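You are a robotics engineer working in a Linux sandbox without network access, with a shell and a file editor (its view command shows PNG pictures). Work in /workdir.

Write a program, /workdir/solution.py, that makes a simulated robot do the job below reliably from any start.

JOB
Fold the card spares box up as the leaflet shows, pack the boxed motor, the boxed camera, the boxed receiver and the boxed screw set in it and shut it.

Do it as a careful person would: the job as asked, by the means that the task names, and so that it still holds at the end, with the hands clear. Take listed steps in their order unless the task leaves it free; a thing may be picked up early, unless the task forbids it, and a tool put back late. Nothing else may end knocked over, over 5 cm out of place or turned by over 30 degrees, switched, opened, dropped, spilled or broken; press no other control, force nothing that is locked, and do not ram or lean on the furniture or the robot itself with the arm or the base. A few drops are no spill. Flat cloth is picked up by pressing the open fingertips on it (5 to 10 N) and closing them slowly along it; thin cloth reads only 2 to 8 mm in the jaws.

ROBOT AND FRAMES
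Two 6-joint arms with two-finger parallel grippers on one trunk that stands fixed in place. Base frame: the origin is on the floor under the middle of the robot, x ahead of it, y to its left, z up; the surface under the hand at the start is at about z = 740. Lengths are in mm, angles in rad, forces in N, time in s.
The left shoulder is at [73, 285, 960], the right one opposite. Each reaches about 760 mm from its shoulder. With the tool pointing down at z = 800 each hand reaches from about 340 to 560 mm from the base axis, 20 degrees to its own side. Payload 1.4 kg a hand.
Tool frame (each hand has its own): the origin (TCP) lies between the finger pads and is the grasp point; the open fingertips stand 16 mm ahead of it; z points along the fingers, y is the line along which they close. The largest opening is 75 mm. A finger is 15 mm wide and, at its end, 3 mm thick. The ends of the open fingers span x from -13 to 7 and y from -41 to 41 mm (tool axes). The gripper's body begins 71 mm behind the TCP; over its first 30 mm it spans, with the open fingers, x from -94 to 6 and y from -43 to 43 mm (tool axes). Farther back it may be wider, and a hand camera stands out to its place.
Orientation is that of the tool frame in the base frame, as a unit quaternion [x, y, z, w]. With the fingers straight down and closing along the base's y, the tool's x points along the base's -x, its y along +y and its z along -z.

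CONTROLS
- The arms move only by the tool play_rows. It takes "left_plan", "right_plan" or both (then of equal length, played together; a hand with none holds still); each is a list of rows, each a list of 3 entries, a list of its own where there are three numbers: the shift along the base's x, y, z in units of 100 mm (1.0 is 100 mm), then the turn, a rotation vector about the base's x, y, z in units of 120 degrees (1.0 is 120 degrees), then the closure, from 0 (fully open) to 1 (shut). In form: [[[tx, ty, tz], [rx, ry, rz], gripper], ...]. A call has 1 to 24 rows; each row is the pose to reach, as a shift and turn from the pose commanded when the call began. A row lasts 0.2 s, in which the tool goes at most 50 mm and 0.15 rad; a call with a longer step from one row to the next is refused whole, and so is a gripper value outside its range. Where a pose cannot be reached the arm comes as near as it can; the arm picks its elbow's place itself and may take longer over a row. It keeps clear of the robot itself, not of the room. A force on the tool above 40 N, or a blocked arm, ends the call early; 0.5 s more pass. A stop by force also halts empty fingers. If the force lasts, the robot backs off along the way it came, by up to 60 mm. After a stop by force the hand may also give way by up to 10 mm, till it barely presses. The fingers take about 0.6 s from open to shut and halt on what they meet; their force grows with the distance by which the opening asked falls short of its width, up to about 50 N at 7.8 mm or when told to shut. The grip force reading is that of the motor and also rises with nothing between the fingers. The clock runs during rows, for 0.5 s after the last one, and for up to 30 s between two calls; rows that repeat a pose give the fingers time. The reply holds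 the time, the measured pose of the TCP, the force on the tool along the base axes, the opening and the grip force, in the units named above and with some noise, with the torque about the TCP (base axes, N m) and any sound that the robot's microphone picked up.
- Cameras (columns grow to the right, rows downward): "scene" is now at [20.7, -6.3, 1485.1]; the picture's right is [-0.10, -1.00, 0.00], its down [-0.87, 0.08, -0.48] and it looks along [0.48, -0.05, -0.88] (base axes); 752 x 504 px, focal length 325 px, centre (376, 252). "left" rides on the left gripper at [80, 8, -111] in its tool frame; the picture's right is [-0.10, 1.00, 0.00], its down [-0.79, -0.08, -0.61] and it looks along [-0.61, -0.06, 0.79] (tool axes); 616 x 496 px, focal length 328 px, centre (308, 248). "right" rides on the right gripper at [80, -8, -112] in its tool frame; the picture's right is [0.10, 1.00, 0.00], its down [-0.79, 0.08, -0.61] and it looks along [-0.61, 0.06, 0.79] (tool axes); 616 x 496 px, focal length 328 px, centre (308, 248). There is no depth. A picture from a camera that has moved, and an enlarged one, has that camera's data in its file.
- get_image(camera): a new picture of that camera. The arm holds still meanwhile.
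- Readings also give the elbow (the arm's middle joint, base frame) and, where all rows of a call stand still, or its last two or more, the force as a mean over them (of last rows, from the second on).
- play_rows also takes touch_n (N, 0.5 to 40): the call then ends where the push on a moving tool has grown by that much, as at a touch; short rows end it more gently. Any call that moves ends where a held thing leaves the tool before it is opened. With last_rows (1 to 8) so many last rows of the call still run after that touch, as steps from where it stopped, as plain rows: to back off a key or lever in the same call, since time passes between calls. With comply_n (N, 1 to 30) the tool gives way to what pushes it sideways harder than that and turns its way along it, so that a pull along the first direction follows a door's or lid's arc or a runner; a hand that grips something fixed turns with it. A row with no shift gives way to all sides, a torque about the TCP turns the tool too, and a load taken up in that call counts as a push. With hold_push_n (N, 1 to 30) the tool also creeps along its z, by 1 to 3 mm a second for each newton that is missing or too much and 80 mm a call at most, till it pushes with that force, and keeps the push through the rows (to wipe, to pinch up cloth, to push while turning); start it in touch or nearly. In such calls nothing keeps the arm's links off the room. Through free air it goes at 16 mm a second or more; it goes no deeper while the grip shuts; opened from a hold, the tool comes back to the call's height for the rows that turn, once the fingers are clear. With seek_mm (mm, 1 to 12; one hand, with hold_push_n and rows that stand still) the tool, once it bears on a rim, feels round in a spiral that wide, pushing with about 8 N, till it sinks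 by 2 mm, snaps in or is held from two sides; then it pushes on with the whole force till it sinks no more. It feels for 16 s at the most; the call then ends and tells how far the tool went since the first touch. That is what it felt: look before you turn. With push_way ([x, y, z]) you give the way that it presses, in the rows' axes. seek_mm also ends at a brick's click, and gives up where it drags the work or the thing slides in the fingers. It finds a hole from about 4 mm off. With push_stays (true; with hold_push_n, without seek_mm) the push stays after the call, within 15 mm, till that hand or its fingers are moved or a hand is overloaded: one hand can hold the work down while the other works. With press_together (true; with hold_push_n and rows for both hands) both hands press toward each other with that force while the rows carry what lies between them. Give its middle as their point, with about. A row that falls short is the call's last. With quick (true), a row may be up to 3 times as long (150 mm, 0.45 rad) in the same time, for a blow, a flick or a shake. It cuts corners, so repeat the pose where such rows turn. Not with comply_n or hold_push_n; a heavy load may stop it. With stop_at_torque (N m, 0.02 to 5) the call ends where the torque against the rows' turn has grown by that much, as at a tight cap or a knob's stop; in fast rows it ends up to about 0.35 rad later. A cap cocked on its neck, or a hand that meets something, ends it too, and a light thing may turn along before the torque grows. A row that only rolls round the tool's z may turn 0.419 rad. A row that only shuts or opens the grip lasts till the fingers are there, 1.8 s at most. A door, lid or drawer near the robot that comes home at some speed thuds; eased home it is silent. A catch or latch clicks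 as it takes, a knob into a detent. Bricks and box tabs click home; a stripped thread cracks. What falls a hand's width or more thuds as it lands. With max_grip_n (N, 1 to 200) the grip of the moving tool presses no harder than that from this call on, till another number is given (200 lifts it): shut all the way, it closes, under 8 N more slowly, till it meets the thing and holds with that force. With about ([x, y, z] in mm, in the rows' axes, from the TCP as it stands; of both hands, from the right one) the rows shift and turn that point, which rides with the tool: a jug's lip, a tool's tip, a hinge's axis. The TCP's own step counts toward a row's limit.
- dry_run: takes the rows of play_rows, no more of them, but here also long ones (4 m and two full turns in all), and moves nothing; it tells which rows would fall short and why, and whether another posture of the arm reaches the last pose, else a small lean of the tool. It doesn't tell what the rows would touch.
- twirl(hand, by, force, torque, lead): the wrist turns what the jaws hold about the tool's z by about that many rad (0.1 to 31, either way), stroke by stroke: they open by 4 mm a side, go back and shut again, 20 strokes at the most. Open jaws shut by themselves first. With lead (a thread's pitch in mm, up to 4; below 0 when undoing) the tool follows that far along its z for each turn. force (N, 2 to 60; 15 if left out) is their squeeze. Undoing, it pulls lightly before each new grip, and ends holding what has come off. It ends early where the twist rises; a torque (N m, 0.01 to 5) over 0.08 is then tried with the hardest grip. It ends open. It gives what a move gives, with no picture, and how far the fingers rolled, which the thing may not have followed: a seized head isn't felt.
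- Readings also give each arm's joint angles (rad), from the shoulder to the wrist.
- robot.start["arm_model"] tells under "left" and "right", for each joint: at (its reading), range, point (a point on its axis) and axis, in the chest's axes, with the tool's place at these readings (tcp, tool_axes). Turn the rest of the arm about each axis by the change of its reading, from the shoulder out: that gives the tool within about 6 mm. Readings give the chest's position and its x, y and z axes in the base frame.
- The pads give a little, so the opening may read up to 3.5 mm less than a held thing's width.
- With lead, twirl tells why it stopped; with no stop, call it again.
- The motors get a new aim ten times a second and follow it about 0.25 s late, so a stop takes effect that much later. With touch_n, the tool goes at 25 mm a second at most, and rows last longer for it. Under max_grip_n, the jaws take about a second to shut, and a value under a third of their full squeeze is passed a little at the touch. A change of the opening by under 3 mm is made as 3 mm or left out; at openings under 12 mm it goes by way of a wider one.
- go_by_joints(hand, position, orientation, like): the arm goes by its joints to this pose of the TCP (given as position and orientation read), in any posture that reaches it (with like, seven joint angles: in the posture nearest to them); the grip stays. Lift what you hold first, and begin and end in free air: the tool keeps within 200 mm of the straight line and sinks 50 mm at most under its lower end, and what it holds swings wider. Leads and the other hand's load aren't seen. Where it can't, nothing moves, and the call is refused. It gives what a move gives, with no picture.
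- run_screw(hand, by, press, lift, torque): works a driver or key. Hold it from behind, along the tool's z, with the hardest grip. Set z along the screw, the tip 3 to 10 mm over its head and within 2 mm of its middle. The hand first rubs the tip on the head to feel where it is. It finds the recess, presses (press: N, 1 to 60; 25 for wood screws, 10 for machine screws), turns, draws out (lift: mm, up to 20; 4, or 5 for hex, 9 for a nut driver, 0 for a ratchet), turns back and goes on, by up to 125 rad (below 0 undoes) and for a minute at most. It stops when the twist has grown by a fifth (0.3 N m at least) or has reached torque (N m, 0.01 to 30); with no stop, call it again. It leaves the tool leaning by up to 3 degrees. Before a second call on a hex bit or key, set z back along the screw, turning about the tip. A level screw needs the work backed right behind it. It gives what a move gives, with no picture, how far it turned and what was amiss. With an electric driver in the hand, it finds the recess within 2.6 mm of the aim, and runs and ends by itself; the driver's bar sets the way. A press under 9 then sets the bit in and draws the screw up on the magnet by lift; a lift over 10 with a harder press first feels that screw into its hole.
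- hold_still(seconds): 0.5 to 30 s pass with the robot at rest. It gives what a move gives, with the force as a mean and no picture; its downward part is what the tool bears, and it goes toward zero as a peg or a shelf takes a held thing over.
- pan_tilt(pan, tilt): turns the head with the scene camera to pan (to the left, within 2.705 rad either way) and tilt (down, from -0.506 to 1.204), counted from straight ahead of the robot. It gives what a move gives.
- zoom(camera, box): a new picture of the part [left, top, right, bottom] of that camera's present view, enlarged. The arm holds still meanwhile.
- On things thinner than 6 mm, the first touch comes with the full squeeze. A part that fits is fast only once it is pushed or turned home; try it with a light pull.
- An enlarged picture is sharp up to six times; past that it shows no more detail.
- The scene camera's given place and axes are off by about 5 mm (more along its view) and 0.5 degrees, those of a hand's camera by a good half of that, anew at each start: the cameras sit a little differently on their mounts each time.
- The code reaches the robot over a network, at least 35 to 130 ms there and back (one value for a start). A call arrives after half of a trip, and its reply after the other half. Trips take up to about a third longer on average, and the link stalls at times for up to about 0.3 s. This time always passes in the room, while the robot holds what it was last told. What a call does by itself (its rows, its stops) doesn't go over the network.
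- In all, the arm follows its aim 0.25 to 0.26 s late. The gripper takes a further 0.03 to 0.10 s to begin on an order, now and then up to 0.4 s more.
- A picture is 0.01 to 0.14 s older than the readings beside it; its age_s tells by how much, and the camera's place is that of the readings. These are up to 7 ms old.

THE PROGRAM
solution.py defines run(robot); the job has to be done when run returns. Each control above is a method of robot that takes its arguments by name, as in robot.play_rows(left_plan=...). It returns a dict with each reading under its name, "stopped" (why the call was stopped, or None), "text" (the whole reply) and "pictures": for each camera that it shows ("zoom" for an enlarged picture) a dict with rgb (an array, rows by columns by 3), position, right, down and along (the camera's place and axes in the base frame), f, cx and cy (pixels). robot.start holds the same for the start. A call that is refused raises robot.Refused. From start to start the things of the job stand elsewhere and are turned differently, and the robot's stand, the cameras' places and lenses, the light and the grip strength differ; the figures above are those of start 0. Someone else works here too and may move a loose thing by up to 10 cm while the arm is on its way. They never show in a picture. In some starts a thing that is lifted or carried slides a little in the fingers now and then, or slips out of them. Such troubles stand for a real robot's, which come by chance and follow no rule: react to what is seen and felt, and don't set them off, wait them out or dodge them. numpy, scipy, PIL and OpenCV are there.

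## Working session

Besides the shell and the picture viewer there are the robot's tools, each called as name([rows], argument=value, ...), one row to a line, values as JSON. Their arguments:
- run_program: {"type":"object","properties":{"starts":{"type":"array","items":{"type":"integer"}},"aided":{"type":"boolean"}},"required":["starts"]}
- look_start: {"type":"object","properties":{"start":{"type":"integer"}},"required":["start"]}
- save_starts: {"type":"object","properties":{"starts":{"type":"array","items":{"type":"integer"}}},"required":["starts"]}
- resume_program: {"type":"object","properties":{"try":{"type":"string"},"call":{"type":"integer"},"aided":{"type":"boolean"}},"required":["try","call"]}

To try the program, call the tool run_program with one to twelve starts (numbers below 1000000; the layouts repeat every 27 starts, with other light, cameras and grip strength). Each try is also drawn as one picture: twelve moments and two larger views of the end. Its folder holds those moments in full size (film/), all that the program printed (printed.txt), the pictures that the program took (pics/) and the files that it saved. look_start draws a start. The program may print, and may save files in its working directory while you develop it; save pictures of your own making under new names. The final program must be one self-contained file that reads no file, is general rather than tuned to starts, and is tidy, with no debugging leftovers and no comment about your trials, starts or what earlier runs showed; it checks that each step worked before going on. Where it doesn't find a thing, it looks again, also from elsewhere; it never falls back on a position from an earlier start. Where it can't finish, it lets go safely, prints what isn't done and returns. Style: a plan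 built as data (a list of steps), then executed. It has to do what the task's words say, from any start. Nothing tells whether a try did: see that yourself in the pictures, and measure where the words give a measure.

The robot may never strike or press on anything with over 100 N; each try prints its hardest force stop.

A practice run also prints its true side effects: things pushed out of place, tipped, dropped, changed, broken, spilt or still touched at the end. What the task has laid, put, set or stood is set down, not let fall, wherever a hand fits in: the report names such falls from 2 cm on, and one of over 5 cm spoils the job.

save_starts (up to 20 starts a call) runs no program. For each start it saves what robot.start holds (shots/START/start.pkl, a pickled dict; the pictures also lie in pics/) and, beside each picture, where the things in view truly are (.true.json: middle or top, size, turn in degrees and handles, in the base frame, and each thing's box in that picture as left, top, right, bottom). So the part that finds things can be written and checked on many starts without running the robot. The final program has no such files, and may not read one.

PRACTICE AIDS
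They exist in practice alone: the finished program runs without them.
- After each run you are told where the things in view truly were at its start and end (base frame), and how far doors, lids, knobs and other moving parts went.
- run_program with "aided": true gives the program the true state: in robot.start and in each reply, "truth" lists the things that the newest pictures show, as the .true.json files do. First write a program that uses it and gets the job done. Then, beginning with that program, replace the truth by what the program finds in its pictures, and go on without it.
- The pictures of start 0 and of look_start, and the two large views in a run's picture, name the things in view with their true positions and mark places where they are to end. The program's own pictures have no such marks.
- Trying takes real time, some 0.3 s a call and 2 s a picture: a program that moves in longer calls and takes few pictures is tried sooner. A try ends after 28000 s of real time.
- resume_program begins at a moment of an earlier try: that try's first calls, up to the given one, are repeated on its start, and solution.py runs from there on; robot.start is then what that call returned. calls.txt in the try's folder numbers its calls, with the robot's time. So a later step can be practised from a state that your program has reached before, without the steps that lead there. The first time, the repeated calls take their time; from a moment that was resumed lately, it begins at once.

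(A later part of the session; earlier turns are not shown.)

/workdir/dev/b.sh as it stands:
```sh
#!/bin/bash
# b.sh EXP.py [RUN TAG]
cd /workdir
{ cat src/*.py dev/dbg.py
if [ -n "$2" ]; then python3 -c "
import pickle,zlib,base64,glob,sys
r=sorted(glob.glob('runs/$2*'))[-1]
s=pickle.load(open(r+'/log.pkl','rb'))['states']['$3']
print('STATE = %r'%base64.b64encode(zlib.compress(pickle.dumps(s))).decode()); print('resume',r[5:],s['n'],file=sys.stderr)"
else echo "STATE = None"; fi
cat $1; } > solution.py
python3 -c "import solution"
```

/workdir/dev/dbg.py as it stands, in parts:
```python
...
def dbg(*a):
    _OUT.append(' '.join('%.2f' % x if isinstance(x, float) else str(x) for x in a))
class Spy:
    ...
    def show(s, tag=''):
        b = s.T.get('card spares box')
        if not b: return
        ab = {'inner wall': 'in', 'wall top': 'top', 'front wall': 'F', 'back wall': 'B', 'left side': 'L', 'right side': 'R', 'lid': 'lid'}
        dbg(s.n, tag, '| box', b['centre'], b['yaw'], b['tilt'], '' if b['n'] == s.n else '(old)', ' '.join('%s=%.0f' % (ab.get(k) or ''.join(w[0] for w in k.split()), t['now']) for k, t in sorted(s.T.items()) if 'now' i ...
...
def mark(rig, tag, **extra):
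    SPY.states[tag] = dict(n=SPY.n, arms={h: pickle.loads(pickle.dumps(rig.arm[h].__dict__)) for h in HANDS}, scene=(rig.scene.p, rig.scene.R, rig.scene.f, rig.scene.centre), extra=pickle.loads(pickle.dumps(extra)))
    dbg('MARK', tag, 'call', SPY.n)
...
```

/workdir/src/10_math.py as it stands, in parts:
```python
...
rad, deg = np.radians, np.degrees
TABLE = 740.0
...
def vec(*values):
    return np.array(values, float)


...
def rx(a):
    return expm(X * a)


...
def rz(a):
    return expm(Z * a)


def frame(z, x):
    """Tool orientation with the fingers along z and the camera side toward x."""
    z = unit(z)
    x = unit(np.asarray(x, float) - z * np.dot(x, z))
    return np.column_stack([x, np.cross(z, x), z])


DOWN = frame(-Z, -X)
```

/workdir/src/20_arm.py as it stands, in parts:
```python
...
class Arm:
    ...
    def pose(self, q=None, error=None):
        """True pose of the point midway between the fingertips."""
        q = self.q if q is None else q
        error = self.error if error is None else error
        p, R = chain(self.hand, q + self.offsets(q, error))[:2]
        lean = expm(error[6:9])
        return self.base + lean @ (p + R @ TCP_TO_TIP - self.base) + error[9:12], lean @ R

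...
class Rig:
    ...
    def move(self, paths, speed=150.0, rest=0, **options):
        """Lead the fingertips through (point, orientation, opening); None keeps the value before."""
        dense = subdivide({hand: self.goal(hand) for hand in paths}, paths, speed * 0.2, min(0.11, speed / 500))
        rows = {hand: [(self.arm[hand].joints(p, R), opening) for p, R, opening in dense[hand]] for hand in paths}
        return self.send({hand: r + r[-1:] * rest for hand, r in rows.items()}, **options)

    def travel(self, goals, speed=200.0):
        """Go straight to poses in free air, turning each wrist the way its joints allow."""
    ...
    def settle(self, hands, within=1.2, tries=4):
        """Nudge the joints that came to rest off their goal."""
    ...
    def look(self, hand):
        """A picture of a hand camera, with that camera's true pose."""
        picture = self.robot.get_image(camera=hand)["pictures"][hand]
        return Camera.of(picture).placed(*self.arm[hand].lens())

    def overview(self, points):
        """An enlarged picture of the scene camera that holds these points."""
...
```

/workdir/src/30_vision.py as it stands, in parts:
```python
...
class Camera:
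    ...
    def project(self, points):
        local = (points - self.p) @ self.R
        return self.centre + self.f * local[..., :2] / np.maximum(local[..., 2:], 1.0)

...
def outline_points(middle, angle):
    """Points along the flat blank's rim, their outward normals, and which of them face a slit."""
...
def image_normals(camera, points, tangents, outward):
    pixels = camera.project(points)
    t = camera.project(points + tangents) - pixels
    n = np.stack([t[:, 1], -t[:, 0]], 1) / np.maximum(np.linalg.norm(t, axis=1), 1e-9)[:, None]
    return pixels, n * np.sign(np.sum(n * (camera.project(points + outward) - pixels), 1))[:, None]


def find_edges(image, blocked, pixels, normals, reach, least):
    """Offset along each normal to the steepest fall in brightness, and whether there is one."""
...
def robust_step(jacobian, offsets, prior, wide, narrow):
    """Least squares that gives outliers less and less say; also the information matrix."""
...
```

run_program(starts=[1], aided=true)

```text
start 1: the program ran to its end; ended at 119 s after 79 calls; force stops 0; side effects: none; picture: runs/006_start1/film.png
truly, at the start (base frame, mm): card spares box middle [364.0, 94.0, 741.0], turned -83.0 degrees; boxed motor middle [292.0, -143.0, 759.0], turned -96.0 degrees; card spares box inside top [366.0, 94.0, 743.0], turned -83.0 degrees; boxed camera middle [289.0, -233.0, 758.0], turned -88.0 degrees; boxed receiver middle [384.0, -148.0, 754.0], turned -96.0 degrees; boxed screw set middle [381.0, -238.0, 755.0], turned -88.0 degrees; card spares box right front ear middle [277.0, -36.0, 741.0], turned to -0.0 degrees (shut 90.0, open 0.0); card spares box front wall middle [266.0, 82.0, 741.0], turned to -0.0 degrees (shut 90.0, open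 0.0); card spares box wall top middle [240.0, 79.0, 741.0], turned to -0.0 degrees (shut 90.0, open 0.0); card spares box inner wall middle [215.0, 76.0, 741.0], turned to 0.0 degrees (shut 90.0, open 0.0); card spares box right side middle [378.0, -24.0, 741.0], turned to 0.0 degrees (shut 90.0, open 0.0); card spares box left front ear middle [249.0, 200.0, 741.0], turned to -0.0 degrees (shut 90.0, open 0.0); order tray middle [337.0, -191.0, 745.0], turned -92.0 degrees; card spares box left side middle [350.0, 212.0, 741.0], turned to 0.0 degrees (shut 90.0, open 0.0); card spares box right back ear middle [476.0, -12.0, 741.0], turned to 0.0 degrees (shut 90.0, open 0.0); card spares box back wall middle [463.0, 106.0, 741.0], turned to -0.0 degrees (shut 90.0, open 0.0)
truly, at the end (base frame, mm): card spares box middle [364.0, 94.0, 741.0], turned -83.0 degrees; boxed motor middle [292.0, -143.0, 759.0], turned -96.0 degrees; card spares box inside top [366.0, 94.0, 743.0], turned -83.0 degrees; boxed camera middle [289.0, -233.0, 758.0], turned -88.0 degrees; boxed receiver middle [384.0, -148.0, 754.0], turned -96.0 degrees; boxed screw set middle [381.0, -238.0, 755.0], turned -88.0 degrees; card spares box left front ear middle [249.0, 200.0, 741.0], turned to -0.0 degrees (shut 90.0, open 0.0); card spares box left side middle [350.0, 212.0, 741.0], turned to 0.0 degrees (shut 90.0, open 0.0); order tray middle [337.0, -191.0, 745.0], turned -92.0 degrees; card spares box left back ear middle [448.0, 224.0, 741.0], turned to 0.0 degrees (shut 90.0, open 0.0); card spares box front wall middle [266.0, 82.0, 741.0], turned to -0.0 degrees (shut 90.0, open 0.0); card spares box wall top middle [240.0, 79.0, 741.0], turned to -0.0 degrees (shut 90.0, open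 0.0); card spares box inner wall middle [215.0, 76.0, 741.0], turned to 0.0 degrees (shut 90.0, open 0.0); landing pad middle [557.0, -363.0, 764.0], its own corners [[566.0, -369.0, 741.0], [483.0, -275.0, 750.0], [546.0, -312.0, 830.0], [661.0, -477.0, 741.0]], 19% lying open; card spares box left lid wing middle [546.0, 226.0, 741.0], turned to 0.0 degrees (shut 90.0, open 0.0); card spares box back wall middle [463.0, 106.0, 741.0], turned to -0.0 degrees (shut 90.0, open 0.0)
truly, parts that move: card spares box right front ear turns from 90 (shut) to 0 (open) degrees: -0 at the start, -0 to -0 on the way, -0 at the end; card spares box front wall turns from 90 (shut) to 0 (open) degrees: -0 at the start, -0 to -0 on the way, -0 at the end; card spares box wall top turns from 90 (shut) to 0 (open) degrees: -0 at the start, -0 to -0 on the way, -0 at the end; card spares box inner wall turns from 90 (shut) to 0 (open) degrees: 0 at the start, 0 to 0 on the way, 0 at the end; card spares box right side turns from 90 (shut) to 0 (open) degrees: 0 at the start, 0 to 0 on the way, 0 at the end; card spares box left front ear turns from 90 (shut) to 0 (open) degrees: -0 at the start, -0 to -0 on the way, -0 at the end; card spares box left side turns from 90 (shut) to 0 (open) degrees: 0 at the start, 0 to 0 on the way, 0 at the end; card spares box right back ear turns from 90 (shut) to 0 (open) degrees: 0 at the start, 0 to 0 on the way, 0 at the end
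```

```bash
cd /workdir; dev/o
```

```text
== 006_start1
blank [366. 112.] 7.50
3  | box [364.0, 94.0, 741.0] -83.00 0  
view left (85, 0, 0) 324 lag [-0.6 -0.9 -1.9] [-0.1  0.5 -0.2  0.1 -0.5 -0.1]
view left (75, 25, 60) 320 lag [-0.9  0.1 -2.5] [-0.1  0.2  0.1 -0.2 -0.4 -0. ]
view left (95, -25, 45) 338 lag [-0.5  1.8  1. ] [ 0.1 -0.3  0.1  0.2  0.7 -0.1]
view left (60, 0, 0) 413 lag [ 1.1 -0.   4. ] [ 0.  -0.7 -0.3  0.6  0.2 -0.1]
view left (95, 25, -45) 359 lag [-0.4 -0.4 -0.2] [ 0.  -0.1  0.2 -0.1 -0.1  0.1]
view left (75, -25, -60) 297 lag [-0.4  1.7 -2.6] [-0.1 -0.   0.5 -0.5  0.4 -0.2]
view left (90, 0, -90) 338 lag [-0.1  2.1 -0.8] [-0.3  0.1 -0.   0.3 -0.   0. ]
view left (70, 20, 0) 347 lag [ 0.2 -1.1  0. ] [ 0.   0.1 -0.1  0.  -0.1  0.3]
left misfit [0.4 1.  0.9 0.9 0.4 1.  0.5 0.5] err [-0.   0.1  0.2 -4.2 -0.1  1.   0.5 -0.3  0.6] [-17.2  16.    2.7] [-2.3  1.2  1.6] band [0.5 1.2 1.  0.9 1.1 1. ] [-0.  -0.1 -0.2 -0.1 -0.  -0. ]
view right (85, 0, 0) 316 lag [-1.2  1.  -1.8] [ 0.1  0.4 -0.4  0.1 -0.2  0.2]
view right (75, 25, 60) 300 lag [-0.7 -1.1 -6.1] [ 0.   0.9 -0.3  0.2  0.2 -0.2]
view right (95, -25, 45) 294 lag [-1.9 -2.2 -2.6] [ 0.   0.   0.6 -0.1 -0.2  0. ]
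view right (60, 0, 0) 452 lag [0.1 0.3 2. ] [-0.1 -0.2 -0.3  0.4 -0.1  0.2]
view right (95, 25, -45) 346 lag [-2.  -1.1 -1.1] [ 0.1  0.1  0.3  0.2  0.2 -0.1]
view right (75, -25, -60) 293 lag [-1.6  0.5 -1.7] [ 0.1 -0.2  0.5 -0.5 -0.5 -0.1]
view right (90, 0, -90) 266 lag [-1.6 -2.1 -0.9] [-0.1 -0.5  1.2 -0.4 -0.4  0.1]
view right (70, 20, 0) 381 lag [ 0.5 -0.5 -1.6] [ 0.   0.3 -0.2  0.1  0.2 -0.3]
right misfit [1.  0.9 0.8 1.1 0.6 0.8 0.5 0.6] err [ 0.   0.6  0.5 -1.  -1.5 -1.3 -0.3 -1.1  0.2] [ 4.3 13.8  1.1] [-0.6 -1.   2.9] band [0.4 1.6 1.  1.  0.8 1.1] [-0.1 -0.2 -0.1 -0.   0.   0. ]
MARK cal call 37
left [ 0.  -0.1 -0.9] [-1.5 -0.2 -0.7] [ 1.5 -0.4  0.6] [1.7 2.2 0. ] [ 1.4 -0.  -0.3]
left [ 2.  -1.4  0.5] [-1.1  1.  -0. ] [ 0.5 -0.8  0.4] [-0.4 -0.   0.3] [ 1.2 -0.6 -0.3]
left [ 2.5  0.8 -0.5] [-1.9  0.2 -0.5] [-0.6 -1.7  1.9] [-3.1  0.1 -1.4] [ 1.4 -0.9 -0.1]
left [-0.1 -0.3  1.4] [ 0.2  1.2 -0.9] [-2.6  0.  -1.9] [ 2.4 -0.2  1.2] [-3.2  0.2 -1.4]
right [ 0.4 -0.3 -0.5] [2.5 2.3 0.9] [-0.5  0.2  1.2] [-2.3 -2.  -1.9] [2.2 1.2 1.1]
right [-0.9 -0.9 -0.9] [-0.7 -0.2 -0.7] [0.9 1.  1. ] [-2.1  0.1 -0.3] [ 1.  -1.5 -1.6]
right [ 0.1 -1.2 -0.9] [1.9 1.2 1. ] [-1.7 -0.4 -0.7] [6.  2.4 3.6] [-4.4 -1.2 -2.7]
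right [ 2.2 -0.  -0.3] [-0.9 -1.2 -1.5] [2.5 3.2 2.7] [-2.4 -1.8 -2. ] [ 0.5 -0.3 -0.9]
```

```bash
cd /workdir
cat > dev/e4.py <<'EOF'
def experiment(rig, st):
    O = vec(*st['middle'], TABLE); B = rz(st['angle'])
    P = lambda u, v, w: O + B @ vec(u, v, w)
    loc = lambda h: B.T @ (rig.arm[h].pose()[0] - O)
    def snap(tag):
        rig.overview([P(u, v, 0) for u in (-170, 170) for v in (-150, 170)]); SPY.show(tag); dbg('     L', loc('left'), rig.arm['left'].force, 'R', loc('right'), rig.arm['right'].force)
    Rr = B @ frame(vec(0, .5, -1), -X); Rl = B @ frame(vec(0, -.7, -1), -X)
    yl = Rl[:, 1]
    F = lambda u, v, w, o=40: (P(u, v, w) - yl * o / 2, Rl, o)   # inner corner of the lower finger
    rig.travel({'right': (P(0, -10, 30), Rr, 0.), 'left': F(0, 155, 30)})
    rig.move({'right': [(P(0, -10, -6), Rr, 0.)], 'left': [F(0, 155, -1)]}, 40); snap('down')
    rig.move({'left': [F(0, 130, -1)]}, 25); snap('push'); rig.look('left')
    rig.move({'left': [F(0, 128, 10)]}, 25); snap('lift'); rig.look('left')
    def arc(a, r=30): return F(0, 96.5 + r * np.cos(rad(a)), 1.4 + r * np.sin(rad(a)), 75)
    for a in (45, 90, 115):
        rig.move({'left': [arc(b) for b in np.linspace(20, a, 5)]}, 40); snap('at %d' % a)
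        rig.move({'left': [arc(b) for b in np.linspace(a, 8, 5)]}, 40); snap('released')
    rig.robot.hold_still(seconds=10); snap('10 s')
    rig.robot.hold_still(seconds=30); snap('40 s')
EOF
dev/b.sh dev/e4.py 006 cal
```

```text
resume 006_start1 37
```

resume_program(try="006_start1", call=37, aided=true)

```text
start 1: the program ran to its end; ended at 132 s after 25 calls; force stops 0; side effects: spares box is still touched; spares box left side is still touched; picture: runs/007_start1/film.png
truly, at the start (base frame, mm): card spares box middle [364.0, 94.0, 741.0], turned -83.0 degrees; boxed motor middle [292.0, -143.0, 759.0], turned -96.0 degrees; card spares box inside top [366.0, 94.0, 743.0], turned -83.0 degrees; boxed camera middle [289.0, -233.0, 758.0], turned -88.0 degrees; boxed receiver middle [384.0, -148.0, 754.0], turned -96.0 degrees; boxed screw set middle [381.0, -238.0, 755.0], turned -88.0 degrees; card spares box right front ear middle [277.0, -36.0, 741.0], turned to -0.0 degrees (shut 90.0, open 0.0); card spares box front wall middle [266.0, 82.0, 741.0], turned to -0.0 degrees (shut 90.0, open 0.0); card spares box wall top middle [240.0, 79.0, 741.0], turned to -0.0 degrees (shut 90.0, open 0.0); card spares box inner wall middle [215.0, 76.0, 741.0], turned to 0.0 degrees (shut 90.0, open 0.0); card spares box right side middle [378.0, -24.0, 741.0], turned to 0.0 degrees (shut 90.0, open 0.0); card spares box left front ear middle [249.0, 200.0, 741.0], turned to -0.0 degrees (shut 90.0, open 0.0); order tray middle [337.0, -191.0, 745.0], turned -92.0 degrees; card spares box left side middle [350.0, 212.0, 741.0], turned to 0.0 degrees (shut 90.0, open 0.0); card spares box right back ear middle [476.0, -12.0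, 741.0], turned to 0.0 degrees (shut 90.0, open 0.0); card spares box back wall middle [463.0, 106.0, 741.0], turned to -0.0 degrees (shut 90.0, open 0.0)
truly, at the end (base frame, mm): card spares box middle [365.0, 93.0, 741.0], turned -83.0 degrees; boxed motor middle [292.0, -143.0, 759.0], turned -96.0 degrees; card spares box inside top [366.0, 93.0, 743.0], turned -83.0 degrees; boxed camera middle [289.0, -233.0, 758.0], turned -88.0 degrees; boxed receiver middle [384.0, -148.0, 754.0], turned -96.0 degrees; card spares box left side middle [349.0, 211.0, 741.0], turned to -0.0 degrees (shut 90.0, open 0.0); card spares box back wall middle [463.0, 106.0, 741.0], turned to 0.0 degrees (shut 90.0, open 0.0); card spares box front wall middle [266.0, 80.0, 742.0], turned to 0.0 degrees (shut 90.0, open 0.0); card spares box left back ear middle [447.0, 224.0, 742.0], turned to 0.0 degrees (shut 90.0, open 0.0); card spares box right side middle [380.0, -25.0, 742.0], turned to 0.0 degrees (shut 90.0, open 0.0); card spares box left front ear middle [249.0, 198.0, 742.0], turned to 0.0 degrees (shut 90.0, open 0.0); card spares box wall top middle [241.0, 77.0, 742.0], turned to -0.0 degrees (shut 90.0, open 0.0); card spares box right back ear middle [478.0, -12.0, 742.0], turned to 0.0 degrees (shut 90.0, open 0.0); card spares box right front ear middle [279.0, -38.0, 742.0], turned to 0.0 degrees (shut 90.0, open 0.0); card spares box inner wall middle [215.0, 74.0, 742.0], turned to -0.0 degrees (shut 90.0, open 0.0); card spares box lid middle [556.0, 118.0, 741.0], turned to -0.0 degrees (shut 90.0, open 0.0)
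truly, parts that move: card spares box right front ear turns from 90 (shut) to 0 (open) degrees: -0 at the start, -0 to -0 on the way, 0 at the end; card spares box front wall turns from 90 (shut) to 0 (open) degrees: -0 at the start, -0 to -0 on the way, 0 at the end; card spares box wall top turns from 90 (shut) to 0 (open) degrees: -0 at the start, -0 to -0 on the way, -0 at the end; card spares box inner wall turns from 90 (shut) to 0 (open) degrees: 0 at the start, 0 to 0 on the way, -0 at the end; card spares box right side turns from 90 (shut) to 0 (open) degrees: 0 at the start, 0 to 0 on the way, 0 at the end; card spares box left front ear turns from 90 (shut) to 0 (open) degrees: -0 at the start, -0 to -0 on the way, 0 at the end; card spares box left side turns from 90 (shut) to 0 (open) degrees: 0 at the start, 0 to 0 on the way, -0 at the end; card spares box right back ear turns from 90 (shut) to 0 (open) degrees: 0 at the start, 0 to 0 on the way, 0 at the end
```

```bash
cd /workdir; dev/o; dev/m.py last 4 420
```

```text
== 007_start1
40 down | box [364.0, 96.0, 741.0] -83.00 0  
     L [ -1.6 137.7  14.1] [-1.4  3.5  7.3] R [-0.2 -7.2  4.2] [ 0.5 -1.9  6.4]
42 push | box [365.0, 93.0, 741.0] -83.00 0  
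     L [  2.4 123.5  13.7] [1.2 6.4 2.2] R [ 0.5 -6.6  4.2] [ 1.4 -2.1  5.7]
45 lift | box [365.0, 92.0, 741.0] -83.00 0  
     L [ -0.1 117.1  17.7] [ 1.3  1.3 -1.4] R [ 0.5 -6.6  4. ] [-0.1 -2.2  6. ]
48 at 45 | box [365.0, 92.0, 741.0] -83.00 0  
     L [-0.5 87.8 42.6] [-0.3 -0.7 -1.9] R [ 0.5 -6.4  4. ] [ 0.1 -2.5  6.7]
50 released | box [365.0, 92.0, 741.0] -83.00 0  
     L [-0.9 95.4 27.3] [ 0.6 -1.1  1. ] R [ 0.5 -6.3  4. ] [ 0.  -2.2  7.1]
52 at 90 | box [365.0, 92.0, 741.0] -83.00 0  
     L [-0.  66.4 51.5] [ 0.9  0.  -1.4] R [ 0.5 -6.2  4. ] [-0.3 -2.4  7.2]
54 released | box [365.0, 93.0, 741.0] -83.00 0  
     L [-0.7 95.4 26.7] [ 0.8 -1.   1.7] R [ 0.4 -6.   4. ] [ 0.4 -3.   6.7]
56 at 115 | box [365.0, 93.0, 741.0] -83.00 0  
     L [ 0.3 52.7 50.7] [-3.   0.3  1.4] R [ 0.7 -6.1  4. ] [ 0.2 -1.4  6.7]
58 released | box [365.0, 93.0, 741.0] -83.00 0  
     L [-2.  95.7 27.3] [-0.3 -0.9  0.8] R [ 0.7 -6.   4. ] [ 0.8 -1.9  7.3]
60 10 s | box [365.0, 93.0, 741.0] -83.00 0  
     L [-2.  95.7 27.3] [-0.3 -0.9  0.8] R [ 0.7 -6.   4. ] [ 0.8 -1.9  7.3]
62 40 s | box [365.0, 93.0, 741.0] -83.00 0  
     L [-2.  95.7 27.3] [-0.3 -0.9  0.8] R [ 0.7 -6.   4. ] [ 0.8 -1.9  7.3]
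/workdir/runs/007_start1 13 (1680, 1124)
```

View /workdir/pics/m.png

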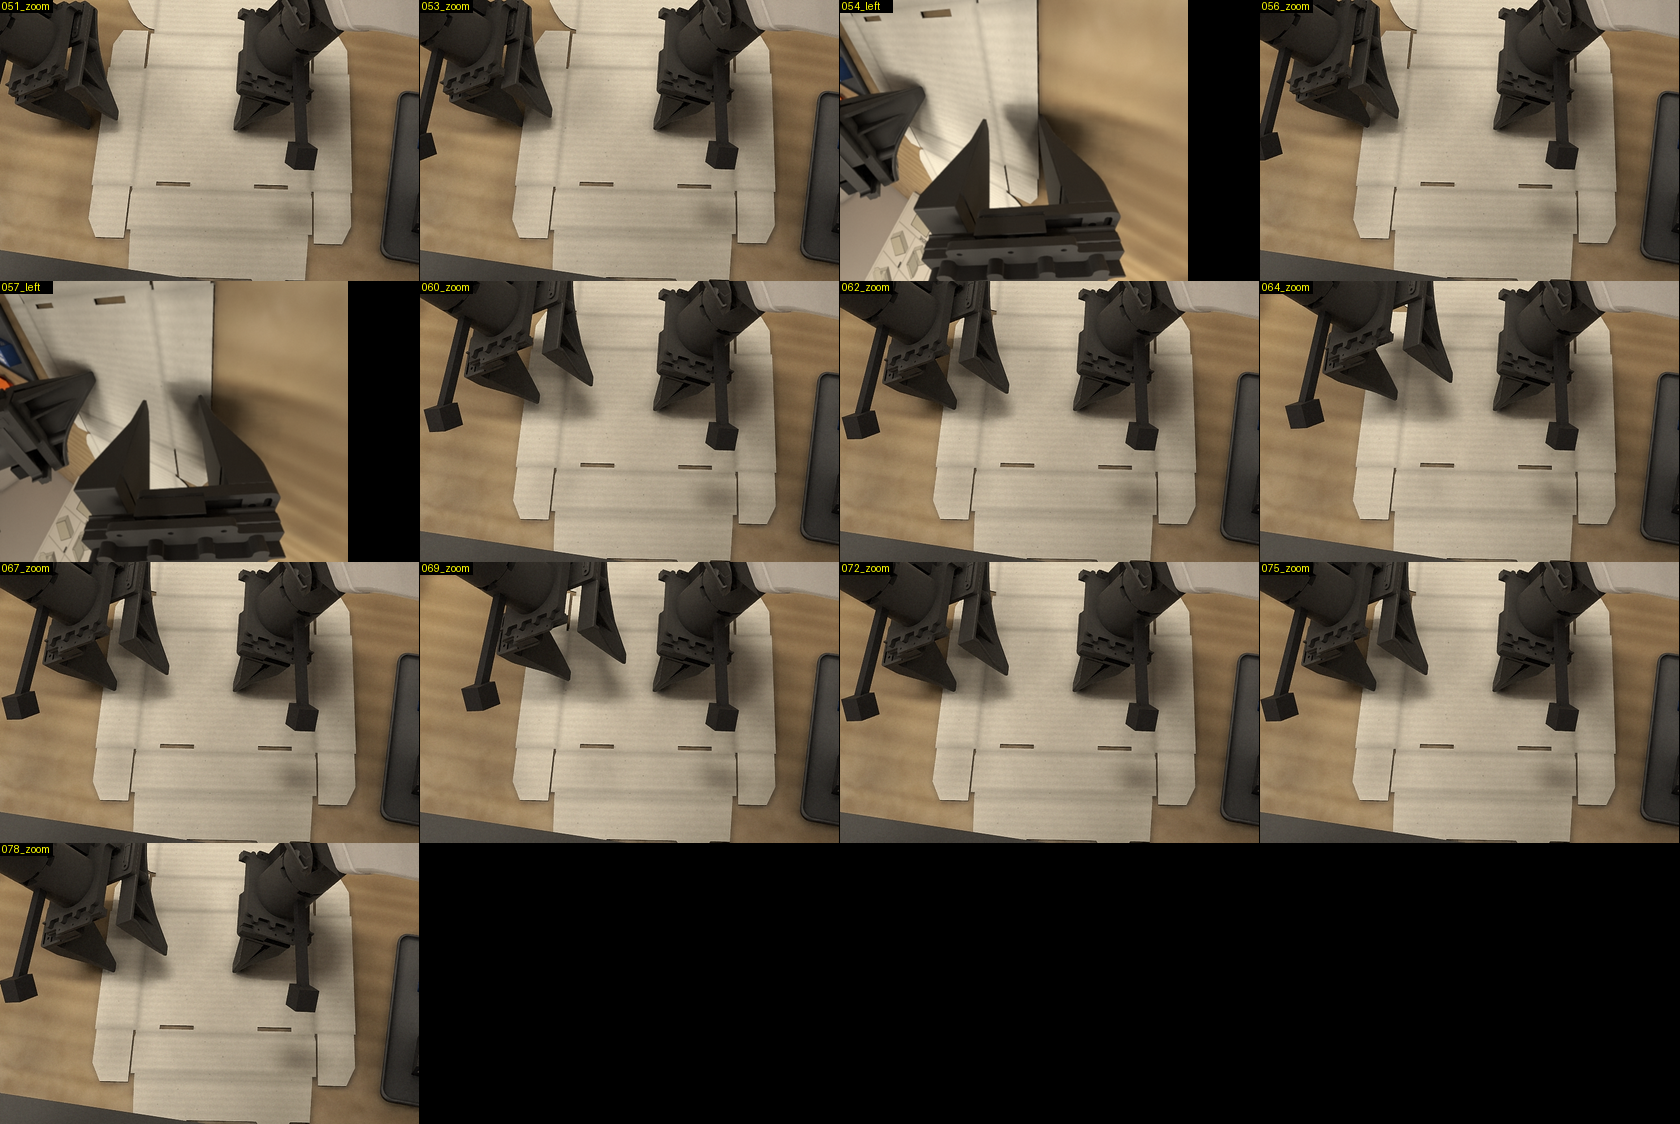

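```bash
cd /workdir; cat > dev/x.py <<'EOF'
class Ex:
    def __init__(s, rig, st):
        s.rig = rig; s.middle = st['middle'].copy(); s.angle = st['angle']
    @property
    def B(s): return rz(s.angle)
    def P(s, u, v, w): return vec(*s.middle, TABLE) + s.B @ vec(u, v, w)
    def loc(s, h, off=(0, 0, 0)):
        p, R = s.rig.arm[h].pose(); return s.B.T @ (p + R @ np.array(off, float) - s.P(0, 0, 0))
    def snap(s, tag, track=False, u=(-170, 170), off=(0, 0, 0), offr=(0, 0, 0)):
        c = s.rig.overview([s.P(a, v, w) for a in u for v in (-150, 150) for w in (0, 40)])
        if track:
            blocked = c.blocked(); fine = cv2.GaussianBlur(c.rgb[..., 2].astype(np.float32), (0, 0), 0.9)
            for reach in (20, 12, 6, 3):
                pts, nr, slit = outline_points(s.middle, s.angle)
                px, n = image_normals(c, pts, np.cross(Z, nr), nr); o, f = find_edges(fine, blocked, px, n, reach, 4.)
                if reach > 6: f &= ~slit
                J = np.stack([np.sum((c.project(pts + d) - px) * n, 1) for d in (X, Y, np.cross(Z, pts - s.P(0, 0, 0)) / 100)], 1)
                x, _ = robust_step(J[f], o[f], np.eye(3) * .01, reach / 2, .5); s.middle = s.middle + x[:2]; s.angle += x[2] / 100
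        SPY.show(tag); dbg('     L', s.loc('left', off), s.B.T @ s.rig.arm['left'].force, 'R', s.loc('right', offr), s.B.T @ s.rig.arm['right'].force)
        return c
    def now(s, name): return SPY.T[name]['now']
EOF
cat > dev/e4.py <<'EOF'
def experiment(rig, st):
    e = Ex(rig, st); P = e.P
    Rr = e.B @ frame(vec(0, .5, -1), -X)
    rig.travel({'right': (P(0, -30, 30), Rr, 0.), 'left': (P(0, 130, 60), e.B @ DOWN, 40.)})
    rig.move({'right': [(P(0, -30, -12), Rr, 0.)]}, 40)
    for tilt, o in ((-10, 75), (0, 0), (8, 50), (15, 50), (23, 50), (65, 75)):
        Rl = e.B @ rx(-rad(tilt)) @ DOWN; off = vec(0, o / 2 if tilt > 0 else -o / 2 - 3, 0)
        F = lambda u, v, w: (P(u, v, w) - Rl @ off, Rl, o)
        rig.travel({'left': F(0, 152, 25)})
        rig.move({'left': [F(0, 152, -1), F(0, 132, -1)]}, 25); e.snap('push %d' % tilt, off=off)
        rig.move({'left': [F(0, 131, 10)]}, 15); e.snap('lift', off=off)
        rig.move({'left': [F(0, 155, 12), F(0, 155, 30)]}, 60); e.snap('back', True, off=off)
EOF
cat dev/x.py dev/e4.py > /tmp/e.py; dev/b.sh /tmp/e.py 006 cal
```

```text
resume 006_start1 37
```

resume_program(try="006_start1", call=37, aided=true)

```text
start 1: the program ran to its end; ended at 122 s after 44 calls; force stops 0; side effects: spares box is still touched; shirt tub is still touched; picture: runs/008_start1/film.png
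truly, at the start (base frame, mm): card spares box middle [364.0, 94.0, 741.0], turned -83.0 degrees; boxed motor middle [292.0, -143.0, 759.0], turned -96.0 degrees; card spares box inside top [366.0, 94.0, 743.0], turned -83.0 degrees; boxed camera middle [289.0, -233.0, 758.0], turned -88.0 degrees; boxed receiver middle [384.0, -148.0, 754.0], turned -96.0 degrees; boxed screw set middle [381.0, -238.0, 755.0], turned -88.0 degrees; card spares box right front ear middle [277.0, -36.0, 741.0], turned to -0.0 degrees (shut 90.0, open 0.0); card spares box front wall middle [266.0, 82.0, 741.0], turned to -0.0 degrees (shut 90.0, open 0.0); card spares box wall top middle [240.0, 79.0, 741.0], turned to -0.0 degrees (shut 90.0, open 0.0); card spares box inner wall middle [215.0, 76.0, 741.0], turned to 0.0 degrees (shut 90.0, open 0.0); card spares box right side middle [378.0, -24.0, 741.0], turned to 0.0 degrees (shut 90.0, open 0.0); card spares box left front ear middle [249.0, 200.0, 741.0], turned to -0.0 degrees (shut 90.0, open 0.0); order tray middle [337.0, -191.0, 745.0], turned -92.0 degrees; card spares box left side middle [350.0, 212.0, 741.0], turned to 0.0 degrees (shut 90.0, open 0.0); card spares box right back ear middle [476.0, -12.0, 741.0], turned to 0.0 degrees (shut 90.0, open 0.0); card spares box back wall middle [463.0, 106.0, 741.0], turned to -0.0 degrees (shut 90.0, open 0.0)
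truly, at the end (base frame, mm): card spares box middle [364.0, 101.0, 741.0], turned -83.0 degrees; boxed motor middle [292.0, -143.0, 759.0], turned -96.0 degrees; card spares box inside top [366.0, 101.0, 743.0], turned -83.0 degrees; boxed camera middle [289.0, -233.0, 758.0], turned -88.0 degrees; boxed receiver middle [384.0, -148.0, 754.0], turned -96.0 degrees; boxed screw set middle [381.0, -238.0, 755.0], turned -88.0 degrees; card spares box left side middle [350.0, 219.0, 742.0], turned to 1.1 degrees (shut 90.0, open 0.0); card spares box right side middle [378.0, -18.0, 742.0], turned to 0.0 degrees (shut 90.0, open 0.0); card spares box back wall middle [463.0, 112.0, 741.0], turned to 0.0 degrees (shut 90.0, open 0.0); card spares box front wall middle [265.0, 89.0, 742.0], turned to 0.0 degrees (shut 90.0, open 0.0); card spares box left back ear middle [448.0, 230.0, 742.0], turned to 0.0 degrees (shut 90.0, open 0.0); card spares box right back ear middle [476.0, -6.0, 742.0], turned to 0.0 degrees (shut 90.0, open 0.0); card spares box right front ear middle [277.0, -30.0, 742.0], turned to 0.0 degrees (shut 90.0, open 0.0); card spares box left front ear middle [249.0, 207.0, 742.0], turned to 0.0 degrees (shut 90.0, open 0.0); card spares box wall top middle [240.0, 86.0, 742.0], turned to -0.0 degrees (shut 90.0, open 0.0); card spares box inner wall middle [215.0, 83.0, 742.0], turned to -0.0 degrees (shut 90.0, open 0.0)
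truly, parts that move: card spares box right front ear turns from 90 (shut) to 0 (open) degrees: -0 at the start, -0 to -0 on the way, 0 at the end; card spares box front wall turns from 90 (shut) to 0 (open) degrees: -0 at the start, -0 to -0 on the way, 0 at the end; card spares box wall top turns from 90 (shut) to 0 (open) degrees: -0 at the start, -0 to -0 on the way, -0 at the end; card spares box inner wall turns from 90 (shut) to 0 (open) degrees: 0 at the start, 0 to 0 on the way, -0 at the end; card spares box right side turns from 90 (shut) to 0 (open) degrees: 0 at the start, 0 to 0 on the way, 0 at the end; card spares box left front ear turns from 90 (shut) to 0 (open) degrees: -0 at the start, -0 to -0 on the way, 0 at the end; card spares box left side turns from 90 (shut) to 0 (open) degrees: 0 at the start, 0 to 6.7 on the way, 1.1 at the end; card spares box right back ear turns from 90 (shut) to 0 (open) degrees: 0 at the start, 0 to 0 on the way, 0 at the end
```

```bash
cd /workdir; dev/o
```

```text
== 008_start1
42 push -10 | box [364.0, 99.0, 741.0] -83.00 0  
     L [ -0.6 146.    0.7] [-2.4  6.2  1.7] R [  0.8 -24.8   3.6] [ 0.7 -2.8  8.2]
44 lift | box [364.0, 99.0, 741.0] -83.00 0  L=5
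     L [ -1.3 145.4   5.8] [ 0.   4.8 -3.8] R [  0.9 -24.8   3.6] [ 0.3 -4.2  8.7]
46 back | box [364.0, 99.0, 741.0] -83.00 0  L=1
     L [  1.2 153.   28.8] [-0.6 -0.1 -1.3] R [  0.2 -29.5   3.5] [ 0.3 -3.1  8.4]
49 push 0 | box [364.0, 99.0, 741.0] -83.00 0  L=1
     L [ -1.7 140.3   0.5] [-2.9  4.2  0.6] R [  0.2 -29.2   3.5] [ 0.3 -3.8  9. ]
51 lift | box [364.0, 99.0, 741.0] -83.00 0  L=7
     L [ -1.9 139.9   5.8] [-0.3  3.2 -3.9] R [  0.2 -29.3   3.5] [ 0.5 -3.   8.6]
53 back | box [364.0, 99.0, 741.0] -83.00 0  L=1
     L [  2.2 154.6  29.5] [-1.  -0.4 -0.8] R [  0.3 -29.6   3.7] [ 0.5 -2.9  8.9]
56 push 8 | box [364.0, 99.0, 741.0] -83.00 0  L=1
     L [ -0.5 140.6   1. ] [-2.5  4.8  2.2] R [  0.3 -29.3   3.6] [-0.5 -3.2  7.8]
58 lift | box [364.0, 99.0, 741.0] -83.00 0  L=1
     L [ -0.7 140.6   5.8] [ 0.5  2.7 -3.3] R [  0.2 -29.3   3.6] [-0.6 -2.4  8.5]
60 back | box [364.0, 100.0, 741.0] -83.00 0  L=1
     L [  1.3 154.2  29.8] [-0.6 -0.5 -1.5] R [  0.4 -29.6   3.6] [-0.4 -3.4  7.9]
63 push 15 | box [364.0, 100.0, 741.0] -83.00 0  L=1
     L [  0.6 143.3   1.4] [-4.5  4.6  4.9] R [  0.4 -29.4   3.6] [-0.3 -1.9  7.7]
65 lift | box [364.0, 100.0, 741.0] -83.00 0  L=1
     L [  0.3 139.5   6.3] [-0.9  0.8 -2.5] R [  0.4 -29.3   3.6] [ 0.1 -2.7  7.9]
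67 back | box [364.0, 100.0, 741.0] -83.00 0  L=1
     L [  1.8 154.   29.8] [-1.5 -0.6 -2.3] R [  0.4 -29.8   3.6] [-0.4 -2.6  9.2]
70 push 23 | box [364.0, 100.0, 741.0] -83.00 0  L=1
     L [  0.3 149.5   1.7] [-1.2  6.6  8.3] R [  0.4 -29.7   3.5] [ 0.1 -2.9  7.9]
72 lift | box [364.0, 100.0, 741.0] -83.00 0  L=1
     L [  0.7 138.6   7.5] [ 0.1  1.  -1.2] R [  0.4 -29.6   3.5] [ 0.2 -2.4  7.8]
74 back | box [364.0, 100.0, 741.0] -83.00 0  L=1
     L [  2.3 155.3  29.4] [ 0.  -0.5 -1.1] R [  0.4 -29.8   3.5] [-0.4 -2.8  9. ]
  # 75 the left forearm leant on something, up to 10 N
  # 76 the left forearm leant on something, up to 18 N
77 push 65 | box [364.0, 100.0, 741.0] -83.00 0  L=1
     L [ 30.9 141.9  10.1] [1.3 2.2 1.6] R [  0.6 -29.3   3.6] [ 0.5 -3.5  8.3]
  # 78 the left forearm leant on something, up to 10 N
79 lift | box [364.0, 101.0, 741.0] -83.00 0  L=1
     L [ 21.8 135.8  14.6] [ 1.7  1.2 -0.8] R [  0.4 -29.2   3.6] [-0.6 -4.3  8.9]
  # 80 the left forearm leant on something, up to 10 N
81 back | box [364.0, 101.0, 741.0] -83.00 0  L=1
     L [  9.4 158.2  30.4] [ 0.9 -0.3 -0.2] R [  0.4 -29.7   3.7] [ 1.2 -3.4  8.4]
```

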